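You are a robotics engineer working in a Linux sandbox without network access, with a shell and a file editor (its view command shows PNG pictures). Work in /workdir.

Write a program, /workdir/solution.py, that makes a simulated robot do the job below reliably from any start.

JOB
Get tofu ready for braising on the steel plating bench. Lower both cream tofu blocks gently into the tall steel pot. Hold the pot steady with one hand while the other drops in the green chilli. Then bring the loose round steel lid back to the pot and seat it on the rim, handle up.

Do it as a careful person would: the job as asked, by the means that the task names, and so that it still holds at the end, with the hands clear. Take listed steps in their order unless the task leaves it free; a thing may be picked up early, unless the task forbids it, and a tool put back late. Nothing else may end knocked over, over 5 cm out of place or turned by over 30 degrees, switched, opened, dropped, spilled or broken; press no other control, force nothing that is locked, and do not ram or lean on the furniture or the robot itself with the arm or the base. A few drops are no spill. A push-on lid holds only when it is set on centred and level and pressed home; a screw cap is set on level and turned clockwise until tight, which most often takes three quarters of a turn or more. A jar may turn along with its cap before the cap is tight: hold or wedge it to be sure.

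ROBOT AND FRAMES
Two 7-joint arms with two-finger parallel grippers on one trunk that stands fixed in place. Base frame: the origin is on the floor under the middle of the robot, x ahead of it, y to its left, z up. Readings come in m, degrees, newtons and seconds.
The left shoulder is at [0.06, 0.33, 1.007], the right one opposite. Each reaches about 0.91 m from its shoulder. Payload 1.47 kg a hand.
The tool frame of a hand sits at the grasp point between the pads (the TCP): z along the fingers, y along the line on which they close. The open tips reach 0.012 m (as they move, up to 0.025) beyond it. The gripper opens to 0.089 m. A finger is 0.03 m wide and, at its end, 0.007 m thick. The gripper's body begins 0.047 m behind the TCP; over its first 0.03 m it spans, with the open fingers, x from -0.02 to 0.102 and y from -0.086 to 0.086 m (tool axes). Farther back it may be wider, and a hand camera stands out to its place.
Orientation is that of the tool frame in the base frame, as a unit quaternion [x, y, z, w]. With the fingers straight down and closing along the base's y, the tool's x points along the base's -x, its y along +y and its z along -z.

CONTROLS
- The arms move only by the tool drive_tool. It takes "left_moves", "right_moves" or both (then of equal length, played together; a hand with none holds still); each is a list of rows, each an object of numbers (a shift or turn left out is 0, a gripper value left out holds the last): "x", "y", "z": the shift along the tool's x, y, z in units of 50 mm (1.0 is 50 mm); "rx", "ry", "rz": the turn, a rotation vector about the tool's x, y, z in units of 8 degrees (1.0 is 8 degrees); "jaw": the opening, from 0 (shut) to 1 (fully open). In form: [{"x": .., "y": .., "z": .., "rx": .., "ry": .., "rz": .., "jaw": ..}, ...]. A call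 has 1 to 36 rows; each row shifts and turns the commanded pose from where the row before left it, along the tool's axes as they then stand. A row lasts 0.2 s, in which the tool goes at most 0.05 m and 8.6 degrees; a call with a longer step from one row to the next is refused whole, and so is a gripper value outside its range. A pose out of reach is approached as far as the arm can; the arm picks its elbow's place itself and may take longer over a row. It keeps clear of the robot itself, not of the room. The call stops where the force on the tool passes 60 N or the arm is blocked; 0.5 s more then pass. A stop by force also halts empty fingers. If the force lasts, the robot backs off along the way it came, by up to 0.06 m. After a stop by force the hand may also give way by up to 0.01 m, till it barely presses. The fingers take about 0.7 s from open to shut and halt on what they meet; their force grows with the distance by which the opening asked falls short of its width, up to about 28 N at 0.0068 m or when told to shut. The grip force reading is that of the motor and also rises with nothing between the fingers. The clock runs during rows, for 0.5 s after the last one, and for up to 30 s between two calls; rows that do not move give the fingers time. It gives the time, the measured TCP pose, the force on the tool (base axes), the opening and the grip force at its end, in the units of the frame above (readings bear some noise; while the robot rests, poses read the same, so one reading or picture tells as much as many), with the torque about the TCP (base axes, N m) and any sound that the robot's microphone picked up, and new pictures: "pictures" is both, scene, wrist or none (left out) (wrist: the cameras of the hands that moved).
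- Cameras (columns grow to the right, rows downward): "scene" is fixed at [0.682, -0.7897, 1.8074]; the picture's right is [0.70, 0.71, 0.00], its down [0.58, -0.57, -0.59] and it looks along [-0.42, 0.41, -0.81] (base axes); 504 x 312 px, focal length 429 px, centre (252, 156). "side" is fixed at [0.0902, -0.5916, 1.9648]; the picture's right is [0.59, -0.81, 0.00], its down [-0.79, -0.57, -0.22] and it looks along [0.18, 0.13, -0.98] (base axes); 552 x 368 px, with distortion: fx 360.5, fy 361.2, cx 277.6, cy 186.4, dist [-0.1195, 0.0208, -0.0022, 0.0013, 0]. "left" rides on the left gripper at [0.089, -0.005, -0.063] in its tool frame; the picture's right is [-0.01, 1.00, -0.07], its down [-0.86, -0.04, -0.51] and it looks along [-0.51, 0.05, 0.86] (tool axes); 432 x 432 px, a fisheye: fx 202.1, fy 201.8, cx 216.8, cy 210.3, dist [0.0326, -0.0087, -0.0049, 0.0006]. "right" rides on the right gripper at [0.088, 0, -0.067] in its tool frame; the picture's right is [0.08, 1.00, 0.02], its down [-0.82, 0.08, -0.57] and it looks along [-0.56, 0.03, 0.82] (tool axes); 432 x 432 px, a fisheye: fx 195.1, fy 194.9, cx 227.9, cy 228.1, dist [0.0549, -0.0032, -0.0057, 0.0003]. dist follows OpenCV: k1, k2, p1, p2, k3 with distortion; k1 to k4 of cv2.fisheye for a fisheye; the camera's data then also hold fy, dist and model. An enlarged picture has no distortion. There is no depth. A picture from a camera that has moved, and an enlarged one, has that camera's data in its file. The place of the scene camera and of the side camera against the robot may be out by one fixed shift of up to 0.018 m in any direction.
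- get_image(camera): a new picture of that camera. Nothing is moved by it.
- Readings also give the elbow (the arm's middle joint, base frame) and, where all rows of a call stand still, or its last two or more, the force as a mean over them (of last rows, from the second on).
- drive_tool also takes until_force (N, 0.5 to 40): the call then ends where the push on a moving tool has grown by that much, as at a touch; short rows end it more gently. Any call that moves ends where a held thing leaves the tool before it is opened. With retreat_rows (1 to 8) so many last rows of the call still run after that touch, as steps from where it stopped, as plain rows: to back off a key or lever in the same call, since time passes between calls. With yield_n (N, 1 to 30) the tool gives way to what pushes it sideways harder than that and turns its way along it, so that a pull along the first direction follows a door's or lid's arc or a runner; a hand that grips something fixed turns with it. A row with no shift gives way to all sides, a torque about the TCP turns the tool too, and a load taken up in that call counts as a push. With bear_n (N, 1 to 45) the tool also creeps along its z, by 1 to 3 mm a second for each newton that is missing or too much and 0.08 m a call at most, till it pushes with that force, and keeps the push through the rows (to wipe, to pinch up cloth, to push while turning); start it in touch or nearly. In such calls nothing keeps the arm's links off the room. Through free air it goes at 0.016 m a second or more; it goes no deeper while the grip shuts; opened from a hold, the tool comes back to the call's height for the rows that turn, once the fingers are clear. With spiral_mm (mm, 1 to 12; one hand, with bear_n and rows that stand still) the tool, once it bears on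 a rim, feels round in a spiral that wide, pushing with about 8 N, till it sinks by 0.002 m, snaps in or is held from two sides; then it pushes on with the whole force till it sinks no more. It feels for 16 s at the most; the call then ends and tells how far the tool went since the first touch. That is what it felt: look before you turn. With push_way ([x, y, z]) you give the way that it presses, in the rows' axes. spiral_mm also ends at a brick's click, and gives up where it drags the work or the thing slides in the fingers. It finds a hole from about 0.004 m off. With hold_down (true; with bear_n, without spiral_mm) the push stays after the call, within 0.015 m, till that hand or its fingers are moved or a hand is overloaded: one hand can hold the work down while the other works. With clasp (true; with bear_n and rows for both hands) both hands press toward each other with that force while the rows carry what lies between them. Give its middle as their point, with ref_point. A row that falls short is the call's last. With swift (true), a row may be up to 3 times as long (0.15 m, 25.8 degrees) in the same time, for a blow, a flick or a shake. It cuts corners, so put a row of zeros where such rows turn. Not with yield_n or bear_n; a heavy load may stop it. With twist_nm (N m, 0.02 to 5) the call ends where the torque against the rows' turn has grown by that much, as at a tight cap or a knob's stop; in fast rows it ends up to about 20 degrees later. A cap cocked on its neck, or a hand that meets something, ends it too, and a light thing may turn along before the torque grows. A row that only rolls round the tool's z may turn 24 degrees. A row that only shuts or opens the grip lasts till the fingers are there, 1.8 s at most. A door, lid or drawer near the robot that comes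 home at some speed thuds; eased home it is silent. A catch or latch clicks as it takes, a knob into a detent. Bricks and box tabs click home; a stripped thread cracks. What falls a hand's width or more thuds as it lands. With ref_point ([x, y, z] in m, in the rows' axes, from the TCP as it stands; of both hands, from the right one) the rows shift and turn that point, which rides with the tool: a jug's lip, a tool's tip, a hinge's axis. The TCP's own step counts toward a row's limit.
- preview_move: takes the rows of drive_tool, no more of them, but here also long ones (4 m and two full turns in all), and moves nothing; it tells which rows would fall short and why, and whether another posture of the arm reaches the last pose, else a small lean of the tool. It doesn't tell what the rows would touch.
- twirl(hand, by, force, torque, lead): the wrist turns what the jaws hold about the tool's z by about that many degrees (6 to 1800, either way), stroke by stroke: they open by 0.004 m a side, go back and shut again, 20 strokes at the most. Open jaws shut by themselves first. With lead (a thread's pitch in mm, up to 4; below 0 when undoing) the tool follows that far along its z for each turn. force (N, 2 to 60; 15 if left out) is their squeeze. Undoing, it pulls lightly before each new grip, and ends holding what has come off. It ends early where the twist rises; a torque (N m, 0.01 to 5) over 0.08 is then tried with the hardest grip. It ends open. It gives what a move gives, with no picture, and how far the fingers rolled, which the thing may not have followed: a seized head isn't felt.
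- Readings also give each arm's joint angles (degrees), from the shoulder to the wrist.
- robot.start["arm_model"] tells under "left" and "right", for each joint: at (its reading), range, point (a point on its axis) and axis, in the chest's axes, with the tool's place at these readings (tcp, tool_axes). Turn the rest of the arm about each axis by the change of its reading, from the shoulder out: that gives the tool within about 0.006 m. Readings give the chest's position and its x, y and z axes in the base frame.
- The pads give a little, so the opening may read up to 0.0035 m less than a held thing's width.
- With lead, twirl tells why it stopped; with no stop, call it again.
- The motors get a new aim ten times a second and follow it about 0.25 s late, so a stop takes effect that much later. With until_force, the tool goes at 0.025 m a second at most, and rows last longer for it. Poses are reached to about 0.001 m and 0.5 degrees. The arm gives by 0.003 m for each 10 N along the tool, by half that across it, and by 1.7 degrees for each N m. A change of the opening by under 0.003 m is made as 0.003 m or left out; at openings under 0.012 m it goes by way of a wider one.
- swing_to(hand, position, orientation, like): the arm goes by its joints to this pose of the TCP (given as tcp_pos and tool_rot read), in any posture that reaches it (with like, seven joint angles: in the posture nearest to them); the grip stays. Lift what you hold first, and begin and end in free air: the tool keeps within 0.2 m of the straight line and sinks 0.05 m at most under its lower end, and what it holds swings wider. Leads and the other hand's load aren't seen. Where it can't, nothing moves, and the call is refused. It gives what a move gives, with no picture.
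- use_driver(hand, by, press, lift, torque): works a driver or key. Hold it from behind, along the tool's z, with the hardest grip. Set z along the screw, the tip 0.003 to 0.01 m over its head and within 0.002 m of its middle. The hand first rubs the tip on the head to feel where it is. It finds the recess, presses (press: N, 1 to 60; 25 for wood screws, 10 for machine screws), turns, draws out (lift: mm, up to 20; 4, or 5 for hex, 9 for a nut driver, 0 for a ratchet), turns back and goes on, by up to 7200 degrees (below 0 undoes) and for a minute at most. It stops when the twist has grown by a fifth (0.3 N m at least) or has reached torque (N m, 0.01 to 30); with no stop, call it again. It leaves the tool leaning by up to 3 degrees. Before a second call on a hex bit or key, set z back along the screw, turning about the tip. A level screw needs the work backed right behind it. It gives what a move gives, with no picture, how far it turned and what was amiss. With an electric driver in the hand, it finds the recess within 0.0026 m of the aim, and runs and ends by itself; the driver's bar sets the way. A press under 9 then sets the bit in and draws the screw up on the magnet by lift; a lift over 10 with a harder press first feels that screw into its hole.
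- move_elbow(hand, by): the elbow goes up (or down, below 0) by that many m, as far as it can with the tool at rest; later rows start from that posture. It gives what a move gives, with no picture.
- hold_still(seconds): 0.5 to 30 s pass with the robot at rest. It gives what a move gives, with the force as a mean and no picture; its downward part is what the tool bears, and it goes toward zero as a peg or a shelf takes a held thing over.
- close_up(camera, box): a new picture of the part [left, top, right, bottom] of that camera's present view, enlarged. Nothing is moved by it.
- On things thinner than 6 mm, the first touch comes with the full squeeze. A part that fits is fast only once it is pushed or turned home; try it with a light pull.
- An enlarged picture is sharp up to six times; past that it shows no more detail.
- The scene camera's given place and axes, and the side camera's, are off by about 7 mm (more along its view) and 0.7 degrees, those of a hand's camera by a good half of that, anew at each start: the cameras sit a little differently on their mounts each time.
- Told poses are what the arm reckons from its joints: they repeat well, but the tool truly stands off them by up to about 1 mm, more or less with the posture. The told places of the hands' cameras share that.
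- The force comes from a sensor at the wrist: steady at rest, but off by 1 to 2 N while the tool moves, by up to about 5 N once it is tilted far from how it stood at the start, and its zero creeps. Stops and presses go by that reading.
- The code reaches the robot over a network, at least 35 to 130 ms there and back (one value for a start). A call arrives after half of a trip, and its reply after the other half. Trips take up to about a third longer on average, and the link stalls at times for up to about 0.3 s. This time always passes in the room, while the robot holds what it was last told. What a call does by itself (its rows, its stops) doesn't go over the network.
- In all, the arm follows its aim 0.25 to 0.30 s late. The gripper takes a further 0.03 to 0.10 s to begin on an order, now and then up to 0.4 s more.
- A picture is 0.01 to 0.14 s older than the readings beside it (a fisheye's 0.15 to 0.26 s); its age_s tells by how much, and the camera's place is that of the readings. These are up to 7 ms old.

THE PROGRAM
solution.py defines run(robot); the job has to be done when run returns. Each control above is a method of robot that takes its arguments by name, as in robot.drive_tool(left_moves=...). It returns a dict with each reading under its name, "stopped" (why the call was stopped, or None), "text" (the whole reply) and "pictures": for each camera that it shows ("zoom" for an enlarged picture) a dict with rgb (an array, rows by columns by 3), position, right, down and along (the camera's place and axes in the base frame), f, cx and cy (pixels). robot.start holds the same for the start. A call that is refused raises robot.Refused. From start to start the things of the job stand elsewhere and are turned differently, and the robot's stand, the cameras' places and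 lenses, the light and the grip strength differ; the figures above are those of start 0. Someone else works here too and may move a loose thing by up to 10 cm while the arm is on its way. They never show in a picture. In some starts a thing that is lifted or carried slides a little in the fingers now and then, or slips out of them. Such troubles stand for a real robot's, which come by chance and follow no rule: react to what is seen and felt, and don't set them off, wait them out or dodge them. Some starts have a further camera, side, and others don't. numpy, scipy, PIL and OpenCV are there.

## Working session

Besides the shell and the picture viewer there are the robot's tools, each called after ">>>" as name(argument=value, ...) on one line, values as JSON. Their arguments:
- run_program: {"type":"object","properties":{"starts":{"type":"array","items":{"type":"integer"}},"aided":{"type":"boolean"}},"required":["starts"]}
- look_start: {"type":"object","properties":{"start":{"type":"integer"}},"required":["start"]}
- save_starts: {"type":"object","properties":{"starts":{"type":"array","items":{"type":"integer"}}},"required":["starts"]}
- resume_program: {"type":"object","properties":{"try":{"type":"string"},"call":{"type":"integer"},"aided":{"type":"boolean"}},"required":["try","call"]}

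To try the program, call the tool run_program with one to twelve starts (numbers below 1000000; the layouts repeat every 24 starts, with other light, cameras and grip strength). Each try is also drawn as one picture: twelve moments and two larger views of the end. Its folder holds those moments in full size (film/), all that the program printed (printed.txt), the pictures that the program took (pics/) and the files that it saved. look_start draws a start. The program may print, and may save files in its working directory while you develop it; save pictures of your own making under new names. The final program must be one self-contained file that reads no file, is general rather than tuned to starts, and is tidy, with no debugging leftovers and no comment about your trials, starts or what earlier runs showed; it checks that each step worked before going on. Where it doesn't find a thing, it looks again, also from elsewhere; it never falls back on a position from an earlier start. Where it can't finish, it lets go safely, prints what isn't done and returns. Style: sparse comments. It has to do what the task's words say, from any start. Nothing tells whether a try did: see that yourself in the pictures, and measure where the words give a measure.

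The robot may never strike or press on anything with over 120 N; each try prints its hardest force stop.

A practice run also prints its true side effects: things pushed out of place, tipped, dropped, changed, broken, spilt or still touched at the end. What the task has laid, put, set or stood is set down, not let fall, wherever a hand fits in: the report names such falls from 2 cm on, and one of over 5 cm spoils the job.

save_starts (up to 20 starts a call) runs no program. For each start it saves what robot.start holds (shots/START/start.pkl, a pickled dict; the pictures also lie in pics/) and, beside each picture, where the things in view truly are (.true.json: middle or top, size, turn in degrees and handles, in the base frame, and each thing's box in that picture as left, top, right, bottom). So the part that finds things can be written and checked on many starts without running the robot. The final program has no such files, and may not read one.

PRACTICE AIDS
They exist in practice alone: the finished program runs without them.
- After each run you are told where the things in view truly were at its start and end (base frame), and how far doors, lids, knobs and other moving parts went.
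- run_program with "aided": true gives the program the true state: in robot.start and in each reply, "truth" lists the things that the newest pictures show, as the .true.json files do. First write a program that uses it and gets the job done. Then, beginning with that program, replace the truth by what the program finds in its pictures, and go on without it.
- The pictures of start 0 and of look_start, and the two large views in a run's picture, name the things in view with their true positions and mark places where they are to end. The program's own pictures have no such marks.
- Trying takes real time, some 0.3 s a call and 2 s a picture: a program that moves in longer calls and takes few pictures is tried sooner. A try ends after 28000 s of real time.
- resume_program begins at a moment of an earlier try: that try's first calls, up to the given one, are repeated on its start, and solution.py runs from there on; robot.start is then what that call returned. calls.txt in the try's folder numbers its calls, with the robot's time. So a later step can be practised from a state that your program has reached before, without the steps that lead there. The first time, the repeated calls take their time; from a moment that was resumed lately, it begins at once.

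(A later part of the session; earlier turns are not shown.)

View /workdir/runs/051_start3/strip.png

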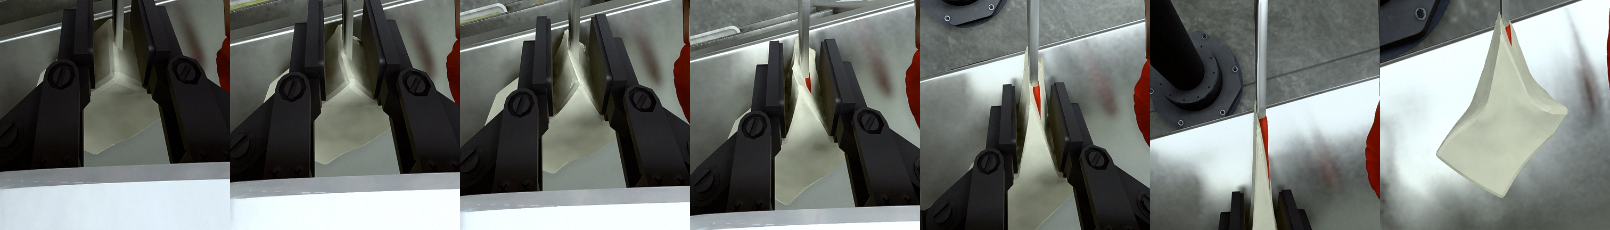

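```bash
cd /workdir; wc -l src/*.py; cat src/72_tongs.py
```

```text
  138 src/10_base.py
  136 src/15_hand.py
  166 src/20_view.py
  207 src/30_things.py
  170 src/40_find.py
  229 src/50_arm.py
  234 src/60_room.py
  133 src/70_grips.py
  166 src/72_tongs.py
  146 src/74_tofu.py
  148 src/76_chilli.py
   43 src/78_lid.py
   16 src/90_run.py
 1932 total

# ---------------------------------------------------------------- a block that is caught on the tongs

def skewer(tongs, block):
    """Of the arm that lies deepest in the block: how deep, its side, and where along it the block begins."""
    x = np.arange(0.05, Tongs.LENGTH - 0.018, 0.002)
    depths = {side: -block.distance(tongs.place(Tongs.arm(x, side))) for side in (1, -1)}
    side = max(depths, key=lambda s: depths[s].max())
    deepest = depths[side].max()
    return deepest, side, x[np.argmax(depths[side] > min(deepest, 0) - 0.002)]


def tongs_grips(room, side, entry):
    x, tilt = choices(np.arange(0.095, min(entry - 0.02, 0.2), 0.006), [0, 10, 20, 30, 40])
    R = pointing_down(azimuth(Tongs.arm(0, side) - Tongs.arm(1, side)), tilt)
    poses = fingertips(Tongs.arm(x, side) * [1, 1, 0] + np.outer(low_tips(tilt), UP), R, 0.004)
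    return grips(room.near, room.tongs, poses, 10 * np.abs(x - 0.155) + np.abs(tilt - 10) / 40, 0.004, (0.018, 0.010))


def nudge_tongs(room, block):
    """Swings the tongs' tips a little away from a block that only touches them."""
    tongs, arm = room.tongs, room.near
    _, side, entry = skewer(tongs, block)
    away = np.sign(Tongs.arm(entry, side)[1] - tongs.local(block.foot)[1])
    grip, = few(tongs_grips(room, side, entry), 1, "take the tongs")
    swung = tongs.pose @ frame(R=turn(away * 0.12 * UP)) @ inv(tongs.pose) @ grip.pose
    pick(room, tongs, grip)
    arm.move(raised(swung, 0.002), 0.004)
    let_go(arm, grip.opening)


def hinge_grips():
    """Poses in the tongs' frame that clamp both arms from the side, just ahead of the hinge."""
    way, up = choices([-90, -75, -60, -45, 45, 60, 75, 90], [1, -1])
    z, y = heading(way), np.outer(up, UP)
    return fingertips([0.05, 0, Tongs.MIDDLE] + 0.02 * z, np.stack([np.cross(y, z), y, z], -1), 0.018)


def stroke(hold, side):
    """The fingers' way from hold over the arm's tip, in the tongs' frame.

    They reach below the block, and rise and dip where the paddle begins so that no corner catches on it.
    """
    x, depth = np.array([(hold[0, 3], 0.018), (0.22, 0.018), (0.24, 0.003), (0.256, 0.014), (0.27, 0.006), (0.292, 0.006)]).T
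    return frame(Tongs.arm(x, side) - Tongs.arm(x[0], side) - np.outer(depth, UP)) @ hold


def above_bench(room, poses):
    lowest = carried(poses, hand_points(0.01)[:60])[..., 2].min(-1)
    return raised(poses, np.maximum(room.height + 0.004 - lowest, 0)[:, None])


def plan_strip(room, block, grip, side):
    """Where to hold the tongs, tips down over a free place, so that both hands can work on them.

    Gives the cost, the near hand's pose there and its stroke, and the far hand's pose.
    """
    near, far, tongs = room.near, room.far, room.tongs
    hold = inv(tongs.pose) @ grip.pose
    way = stroke(hold, side)
    load = tongs.local(np.vstack([tongs.body(), block.body()]))
    clamps = hinge_grips()
    apart = np.min([ArmShape(pose, 0.02, []).distance(carried(clamps, hand_points(0.04))) for pose in (hold, way[0])], (0, 2))
    clamps, crowding = clamps[apart > 0.002], tight(apart[apart > 0.002], 0.002, 0.02)

    pitched = frame(R=turn(np.outer(np.radians([16, 22]), [0, 1, 0]))) @ frame(-Tongs.arm(Tongs.LENGTH, side))
    pitched[:, 2, 3] += np.maximum(0.024, 0.003 - carried(pitched, load)[..., 2].min(1))
    spots = room.spots(block.foot, 0.35, 0.04, [block, tongs])
    k, yaw, pitch = choices(np.arange(len(spots)), tongs.yaw + np.arange(-120, 121, 15), [0, 1])
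    poses = frame(spots[k], turn(np.outer(np.radians(yaw), UP))) @ pitched[pitch]
    ends = above_bench(room, poses @ way[-1])
    landing = room.free(spots[k] + 0.065 * heading(yaw), [block])
    passing = np.min([room.chilli.distance(spots[k] - back * heading(yaw)) for back in (0, 0.04, 0.08)], axis=0)
    stretch = norm(poses[:, :3, 3] - far.chain.shoulder)
    cost = (tight(landing, 0.05, 0.08) + tight(passing, 0.04, 0.075) + tight(0.9 - stretch, 0, 0.25) + norm(spots[k] - block.foot)
            + np.abs(yaw - tongs.yaw) / 300 + 0.1 * pitch + 0.7 * (room.bench.room(spots[k] - 0.17 * heading(yaw)) == 0))
    fixed = [thing for thing in room.things() if thing not in (block, tongs)]

    def clamp_costs(some, obstacles):
        options = (poses[some, None] @ clamps).reshape(-1, 4, 4)
        reach = norm(options[:, :3, 3] - 0.247 * options[:, :3, 2] - far.chain.shoulder)
        costs = in_turn(lambda i: np.where(reach[i] < 0.7, 0, np.inf),
                        lambda i: far.penalty(options[i], 0.04, obstacles, 0.02))(np.arange(len(options)))
        return costs.reshape(len(some), -1) + crowding

    found = ranked(cost, in_turn(lambda some: near.penalty(ends[some], 0.03, fixed),
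                                 lambda some: near.penalty(poses[some] @ hold, 0.03, fixed, load=carried(inv(hold), load)),
                                 lambda some: clamp_costs(some, fixed).min(1, initial=np.inf)), 60)
    plans = []
    for total, best in itertools.islice(found, 12):
        start, path = poses[best] @ hold, above_bench(room, poses[best] @ way)
        costs = clamp_costs([best], fixed + [near.shape(pose, 0.02) for pose in (start, path[0], path[-1])])[0]
        if np.isfinite(costs.min()):
            plans.append((total + costs.min(), start, path, poses[best] @ clamps[costs.argmin()]))
        if len(plans) == 3:
            break
    return min(plans, key=lambda plan: plan[0], default=None)


def push_off(arm, path):
    arm.jaw(0.010)
    for pose in [*path, path[-1]]:
        with contextlib.suppress(Trouble):
            arm.move(pose, 0.006)
    arm.jaw(0.036)


def regrip(arm, hold):
    """Takes the tongs' arm again at hold, coming from its tip or else from above."""
    for way_back in ([hold], [raised(arm.pose, 0.04), raised(hold, 0.04), raised(hold, -0.008)], [raised(hold, -0.02)]):
        with contextlib.suppress(Trouble):
            if not any(arm.feel(pose, 4) for pose in way_back):
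                arm.jaw(0.0)
                if arm.grips_something():
                    return True
                arm.jaw(0.036)
    return False


def strip(room, block, home):
    """Slides a block off the tongs' arm while the other hand holds the hinge, and puts the tongs back."""
    near, far, tongs = room.near, room.far, room.tongs
    _, side, entry = skewer(tongs, block)
    plans = ((grip, plan_strip(room, block, grip, side)) for grip in itertools.islice(tongs_grips(room, side, entry), 3))
    grip, (_, hold, path, clamp) = few(((grip, plan) for grip, plan in plans if plan), 1, "free the block from the tongs")[0]
    back = replace(grip, pose=home @ inv(tongs.pose) @ grip.pose)

    pick(room, tongs, grip)
    alone = near.held, near.load, back
    near.take(tongs, block)
    lift(near)
    near.travel(raised(hold, 0.035), step=0.015)
    near.move(hold, 0.006)
    near.check_grip()
    far.travel(clamp @ frame(-0.06 * UP), gap=0.055)
    far.feel(clamp, 5)
    far.jaw(0.0)
    if not far.grips_something():
        raise Trouble("the fingers missed the tongs' hinge")
    near.leave()
    block.foot = at_height(path[-1, :3, 3] - 0.05 * path[-1, :3, 0], room.height)
    push_off(near, path)
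    if not regrip(near, hold):
        far.feel(raised(clamp, -0.05), 6)
        raise Trouble("the fingers missed the tongs")
    near.held, near.load, near.origin = alone
    far.withdraw(0.055)
    lift(near)
    set_down(near, [back.pose], back.opening, 3)


def restore_tongs(room, home):
    tongs = room.tongs
    for _ in range(4):
        with recovering(room):
            room.locate(tongs)
            if norm(tongs.body() - carried(home, tongs.local(tongs.body()))).mean() < 0.03:
                return
            options = heapq.merge(*[tongs_grips(room, side, Tongs.LENGTH) for side in (1, -1)], key=lambda grip: grip.cost)
            grip, = few(options, 1, "take the tongs")
            back = home @ inv(tongs.pose) @ grip.pose
            pick(room, tongs, grip)
            lift(room.near)
            set_down(room.near, [back], grip.opening, 3)
    print("The tongs aren't back in their place.")
```

```bash
cd /workdir; cat src/50_arm.py; cat dev/x_var.py; cat dev/x_v.py; cat dev/x_all.py; cat dev/build.sh
```

```text
# ---------------------------------------------------------------- moving an arm

class Arm:
    """One arm: where it may go among the things of the room, and going there."""

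    def __init__(self, room, name):
        self.room, self.name = room, name
        self.chain = Chain(room.robot.start, name)
        self.held, self.load, self.origin, self.other = {}, None, None, None
        self.failed = []

    def read(self, key):
        return np.array(self.room.latest[f"{self.name}_{key}"], float)

    @property
    def pose(self):
        return frame(self.read("tcp_pos"), Rotation.from_quat(self.read("tool_rot")).as_matrix())

    @property
    def joints(self):
        return np.radians(self.read("joint angles"))

    @property
    def gap(self):
        return float(np.clip(self.read("finger_gap"), 0, 0.089))

    def take(self, *things):
        self.held = {thing: inv(self.pose) @ thing.pose for thing in things}
        self.load = carried(inv(self.pose), np.vstack([thing.body() for thing in things]))

    def leave(self):
        """Notes that what the hand held now lies below it."""
        for thing, relative in self.held.items():
            now = self.pose @ relative
            thing.foot, thing.yaw = at_height(now[:3, 3], self.room.height), azimuth(now[:3, 0])
        self.held, self.load = {}, None

    def grips_something(self):
        return self.gap > 0.002 and self.read("finger_force") > 0.7

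    def check_grip(self):
        if not self.grips_something():
            self.leave()
            raise Dropped(f"the {self.name} hand is empty")

    def shape(self, pose=None, gap=None):
        if pose is None:
            return ArmShape(self.pose, self.gap, self.chain.balls(self.joints[None])[0])
        return ArmShape(pose, gap, self.chain.balls(self.chain.solve(pose[None])[0])[0])

    def obstacles(self, *skip):
        return [thing for thing in self.room.things() if thing not in skip] + [self.other.shape()]

    def hand_room(self, poses, gap, obstacles, load=None):
        """The least distance of the hand and its load from the obstacles and the bench, at each pose."""
        local = hand_points(round(gap, 3))
        points = carried(poses, local if load is None else np.vstack([local, load]))
        room = np.min([norm(points[..., :2] - self.chain.shoulder[:2]) - 0.09, norm(points[..., :2]) - 0.06], axis=0)
        for thing in obstacles:
            near = thing.distance(carried(poses, -0.08 * UP[None]))[:, 0] < (0.2 if load is None else 0.35)
            room[near] = np.minimum(room[near], thing.distance(points[near]))
        slim = np.r_[local[:, 2] > -0.02, np.ones(points.shape[1] - len(local), bool)]
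        return (np.minimum(room, points[..., 2] - self.room.height + 0.02 * slim) - 0.002 * ~slim).min(1)

    def arm_room(self, q, obstacles):
        centres = self.chain.balls(q)[:, :-4]
        room = [thing.distance(centres) for thing in obstacles] + [centres[..., 2] - self.room.height]
        return (np.min(room, axis=0) - Chain.BALLS[:-4]).min(1)

    def penalty(self, poses, gap, obstacles, lift=0.05, load=None):
        """How awkward each pose is, together with the pose that much above it."""
        def posture(some, by):
            q, miss = self.chain.solve(raised(poses[some], by))
            return (self.chain.strain(q, miss) + tight(self.arm_room(q, obstacles), 0.008, 0.04)) / 2

        again = sum((norm((poses - pose)[:, :3, 3]) < 0.07) & (np.abs(poses - pose).max((1, 2)) < 0.15) for pose in self.failed)
        return again + in_turn(lambda some: tight(self.hand_room(poses[some], gap, obstacles, load), 0.002, 0.02),
                               lambda some: posture(some, 0), lambda some: posture(some, lift))(np.arange(len(poses)))

    def route(self, start, joints, goal, gap, step=0.045):
        """Poses, one for each row, that lead up, across and down to goal."""
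        centre, obstacles = at_height(self.chain.shoulder, 0), self.obstacles()
        a, b = start[:3, 3] - centre, goal[:3, 3] - centre
        change = Rotation.from_matrix(goal[:3, :3] @ start[:3, :3].T).as_quat()
        short = wrap(2 * np.arctan2(change[2], change[3]), 2 * np.pi)
        ends = self.hand_room(np.stack([start, goal]), gap, obstacles, self.load) - 0.003
        tops = np.r_[max(a[2], b[2]) + np.arange(0, 0.33, 0.04), (a[2] + b[2]) / 2, min(a[2], b[2])]
        shapes = [(0, 1, 0.02), (0.2, 1, 0.02), (0, 0.8, 0.02), (0.3, 0.7, 0.015), (0, 1, 0.008), (0.4, 0.6, 0.008)]
        for (first, last, margin), top, spin in itertools.product(shapes, tops, [short, short - np.copysign(2 * np.pi, short)]):
            lean = rotvec(start[:3, :3].T @ turn(-spin * UP) @ goal[:3, :3])
            share, z, need = [], [], []
            for s0, s1, z0, z1, room in [(0, first, a[2], top, ends[0]), (first, last, top, top, margin),
                                         (last, 1, top, b[2], ends[1])]:
                n = int(np.ceil(max(np.hypot((s1 - s0) * 1.1 * norm((b - a)[:2]), z1 - z0) / step,
                                    (s1 - s0) * np.degrees(np.hypot(spin, norm(lean))) / 7.5)))
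                share, z = np.r_[share, np.linspace(s0, s1, n + 1)[1:]], np.r_[z, np.linspace(z0, z1, n + 1)[1:]]
                need += [min(room, margin)] * n
            radius = norm(a[:2]) + share * (norm(b[:2]) - norm(a[:2]))
            way = heading(azimuth(a) + share * wrap(azimuth(b) - azimuth(a)))
            path = frame(centre + radius[:, None] * way + np.outer(z, UP),
                         turn(np.outer(share * spin, UP)) @ start[:3, :3] @ turn(np.outer(share, lean)))
            if (self.hand_room(path, gap, obstacles, self.load) < need).any():
                continue
            q = self.chain.track(joints, path)
            if q is not None and self.arm_room(q, obstacles).min() > 0:
                return path
        return None

    def follow(self, path, gap=None, **options):
        """Drives through the poses; True if a touch ended it."""
        rows, last = [], self.pose
        for pose in path:
            step = inv(last) @ pose
            twist = rotvec(step[:3, :3])
            n = int(max(norm(step[:3, 3]) / 0.049, np.degrees(norm(twist)) / 8.4)) + 1
            for i in range(n):
                values = np.r_[step[:3, 3] @ turn(twist * i / n) / 0.05, np.degrees(twist) / 8] / n
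                rows.append(dict(zip(("x", "y", "z", "rx", "ry", "rz"), values.tolist())))
            last = pose
        if gap is not None:
            rows[0]["jaw"] = min(gap / 0.089, 1)
        for first in range(0, len(rows), 36):
            stopped = self.room.call("drive_tool", **{f"{self.name}_moves": rows[first:first + 36]}, **options)["stopped"]
            if stopped and "left the tool" in stopped:
                self.leave()
                raise Dropped(f"the {self.name} hand lost what it held")
            if stopped and "as was asked" not in stopped:
                raise Trouble(stopped)
            if stopped:
                return True
        return False

    def miss(self, goal):
        step = inv(self.pose) @ goal
        return norm(step[:3, 3]) + 0.1 * norm(rotvec(step[:3, :3]))

    def move(self, goal, step=0.03, **options):
        """Goes straight to goal; True if a touch ended it."""
        touched = self.follow(straight(self.pose, goal, step), **options)
        if not touched and self.miss(goal) > 0.015:
            raise Trouble(f"the {self.name} arm fell short")
        return touched

    def feel(self, goal, force):
        """Creeps toward goal; True if something pushes back before it gets there."""
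        rest = self.read("ft_force")
        for _ in range(5):
            if not self.move(goal, 0.004, until_force=force):
                return False
            if norm(self.read("ft_force") - rest) > 0.6 * force:
                break
        return True

    def jaw(self, *gaps):
        self.room.call("drive_tool", **{f"{self.name}_moves": [{"jaw": min(gap / 0.089, 1)} for gap in gaps]})

    def squeeze(self, gaps, firm):
        """Tries each gap until the fingers press that firmly. They make no small steps, so they open before each."""
        for gap in gaps:
            self.jaw(min(self.gap, gap + 0.002) + 0.0045, gap)
            if self.read("finger_force") > firm:
                return

    def swing(self, goal, joints=None):
        """Goes by the joints, as a rule into the posture with the elbow up; only for free air."""
        like = np.degrees(self.chain.solve(goal[None])[0][0] if joints is None else joints)
        try:
            self.room.call("swing_to", hand=self.name, position=goal[:3, 3].tolist(), like=like.tolist(),
                           orientation=Rotation.from_matrix(goal[:3, :3]).as_quat().tolist())
        except self.room.robot.Refused:
            return False
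        return self.miss(goal) < 0.01

    def travel(self, *goals, gap=None, step=None):
        """Goes to the first of the goals to which there is a way, and gives its number."""
        step = step or (0.025 if self.held else 0.045)
        if self.miss(goals[0]) < 0.002:
            self.follow(goals[:1], gap)
            return 0
        for attempt in range(2):
            for k, goal in enumerate(goals):
                path = self.route(self.pose, self.joints, goal, max(self.gap, gap or 0), step)
                if path is not None:
                    self.follow(path, gap)
                    if self.miss(goal) < 0.008:
                        return k
            if self.held or attempt:
                break
            self.unwind(goals[0])
        self.failed += goals
        raise Blocked(f"the {self.name} arm found no way")

    def high_poses(self, near):
        """Poses in free air above near, the most alike first."""
        inward, upright = choices(np.arange(0, 0.3, 0.04), [0, 0.5, 1])
        way = unit(at_height(near[:3, 3] - self.chain.shoulder, 0))
        poses = frame(at_height(near[:3, 3], self.room.height + 0.36) - np.outer(inward, way),
                      turn(np.outer(upright, np.cross(near[:3, 2], -UP))) @ near[:3, :3])
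        found = ranked(5 * inward + upright / 2, lambda some: self.penalty(poses[some], self.gap, self.obstacles(), 0))
        return [poses[k] for _, k in found]

    def unwind(self, goal):
        """Rises into free air and there takes a posture from which goal is easy to reach."""
        here = self.pose
        top = self.room.height + 0.36
        if here[2, 3] < top - 0.03:
            lifts = raised(here, np.arange(0.02, top - here[2, 3], 0.02)[:, None])
            self.follow([*lifts[self.chain.solve(lifts)[1] < 0.001], *self.high_poses(here)[:1]] or lifts)
        if self.pose[2, 3] < top - 0.08:
            return
        for pose in self.high_poses(goal)[:10]:
            back = self.chain.track(self.chain.solve(goal[None])[0][0], straight(goal, pose, 0.02))
            if back is not None and self.route(pose, back[-1], goal, self.gap) is not None and self.swing(pose, back[-1]):
                return

    @property
    def rest(self):
        return frame(self.chain.shoulder + [0.27, 0, 0.24], pointing_down(10 * self.chain.outward))

    def park(self):
        if self.miss(self.rest) > 0.01 and not (self.pose[2, 3] > self.room.height + 0.33 and self.swing(self.rest)):
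            self.travel(self.rest)

    def withdraw(self, opening):
        self.jaw(opening)
        self.move(self.pose @ frame(-0.06 * UP), 0.015)
        self.park()


def truth(robot, name): return [t for t in robot.get_image(camera='right')['truth'] if t['name'] == name]
def report(room, hold, end):
    near = room.near
    along = unit((end - hold)[:3, 3])
    near.jaw(0.036)
    with contextlib.suppress(Trouble): near.move(raised(near.pose, 0.08), 0.02)
    t = min(truth(room.robot, 'tofu block'), key=lambda t: norm(np.array(t['centre']) - end[:3, 3]))
    c = np.array(t['centre']); k = np.array(t['corners']); d = c - end[:3, 3]; h = unit(along * [1, 1, 0])
    _print('landed %.3f %.3f' % (d @ h, d @ np.cross(UP, h)), 'sides', (1000 * norm(k - np.roll(k, 1, 0))).round(), 'top', t['top_z'])
    R = pointing_down(azimuth(end[:3, 0]), 15)
    with contextlib.suppress(Trouble): near.follow([frame(c + 0.25 * UP - R @ [0.088, 0, -0.065], R)])
    shot(room, c, half=0.065)
def _run(robot):
    room = Room(robot); near, far = room.near, room.far
    hold = near.pose
    r = pickle.load(open('/workdir/runs/040_start3/rec.pkl','rb'))
    end = next(path[-1] for name, q, path, _ in r['follows'] if name == 'right' and norm(path[-1][:3,3]-[0.51,-0.197,0.85]) < 0.01)
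    variant(room, hold, end)
    report(room, hold, end)
P = []; V = {}
def shot(room, target, cams=('right',), half=0.045):
    robot = room.robot
    for cam in cams:
        if cam not in V or cam == 'right': V[cam] = View(robot.get_image(camera=cam)['pictures'][cam])
        v = V[cam]; c = v.project(target); r = max(v.f[0] * half / norm(target - v.position), 20)
        c = np.clip(c, r, np.array(v.rgb.shape[1::-1]) - r)
        im = robot.close_up(camera=cam, box=[int(c[0] - r), int(c[1] - r), int(c[0] + r), int(c[1] + r)])['pictures']['zoom']['rgb']
        h, w = im.shape[:2]; im = im[:, (w - h) // 2:(w + h) // 2]
        P.append(cv2.resize(im, (230, 230))); n = len(cams)
        if len(P) % n == 0: cv2.imwrite('strip.png', np.vstack([np.hstack(P[i::n]) for i in range(n)])[..., ::-1])

def floor(room, T): return raised(T, max(room.height + 0.004 - carried(T, hand_points(0.01)[:60])[..., 2].min(), 0))
def variant(room, hold, end):
    near, far = room.near, room.far; room.height = room.height or 0.818
    along = unit((end - hold)[:3, 3]); F = []; down = unit(-UP + along * along[2])
    def note(): F.append('%.0f:%s/%.0f' % (1000 * (0.292 + (near.pose - end)[:3, 3] @ along), (near.read('ft_force') @ np.c_[-along, hold[:3, 1], -down]).round().astype(int).tolist(), 1000 * near.gap))
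    near.jaw(0.020)
    near.move(frame(0.015 * down) @ hold)
    for x in (0.19, 0.2, 0.21, 0.22, 0.23, 0.24, 0.25, 0.26, 0.275, 0.292):
        near.move(floor(room, frame((x - 0.292) * along + 0.015 * down) @ end), 0.006); note()
        if x in (0.2, 0.21, 0.22, 0.23, 0.25, 0.292): shot(room, end[:3, 3] - 0.06 * along + 0.012 * end[:3, 2], ('right',))
    _print(' '.join(F).replace(', ', ','))

def _run(robot):
    Room.snap = lambda s, *a: [None, None]; Room.agrees = lambda s, *a: True; Room.glance = lambda s, *a: False
    room = cached_room(robot); near, tongs = room.near, room.tongs
    block = min(room.blocks, key=lambda b: tongs.distance(b.middle)); F = []; S = {}
    def note(r, x, arm, *a, **k):
        if 'push_off' in _where(): F.append('%.0f' % (arm.read('ft_force') @ S['back']))
    def begin(arm, path): S.update(back=unit((path[0] - path[1])[:3, 3]), end=path[-1, :3, 3]); F.append('t%.0f' % np.degrees(np.arcsin(path[0, 2, 0])))
    _wrap(Arm, 'move', None, note); _wrap(globals(), 'push_off', begin)
    try: strip(room, block, tongs.pose)
    except Trouble as e: F.append(str(e))
    t = min(truth(robot, 'tofu block'), key=lambda t: norm(np.array(t['centre']) - block.foot)); c = np.array(t['centre'])
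    near.travel(*few(room.lookouts(c, 0.3, 0, 15), 9, '')[::2])
    t = min(truth(robot, 'tofu block'), key=lambda t: norm(np.array(t['centre']) - block.foot))
    c = np.array(t['centre']); k = np.array(t['corners']); d = c - S['end']; h = -unit(S['back'] * [1, 1, 0])
    _print(' '.join(F), 'landed %.3f %.3f' % (d @ h, d @ np.cross(UP, h)), 'sides', (1000 * norm(k - np.roll(k, 1, 0))).round(), 'top %.3f' % (t['top_z'] - room.height))
    shot(room, c, (near.name,), half=0.065)
cd /workdir; cat src/*.py > solution.py
for f in "$@"; do cat dev/$f.py >> solution.py; done
python3 -m py_compile solution.py
```

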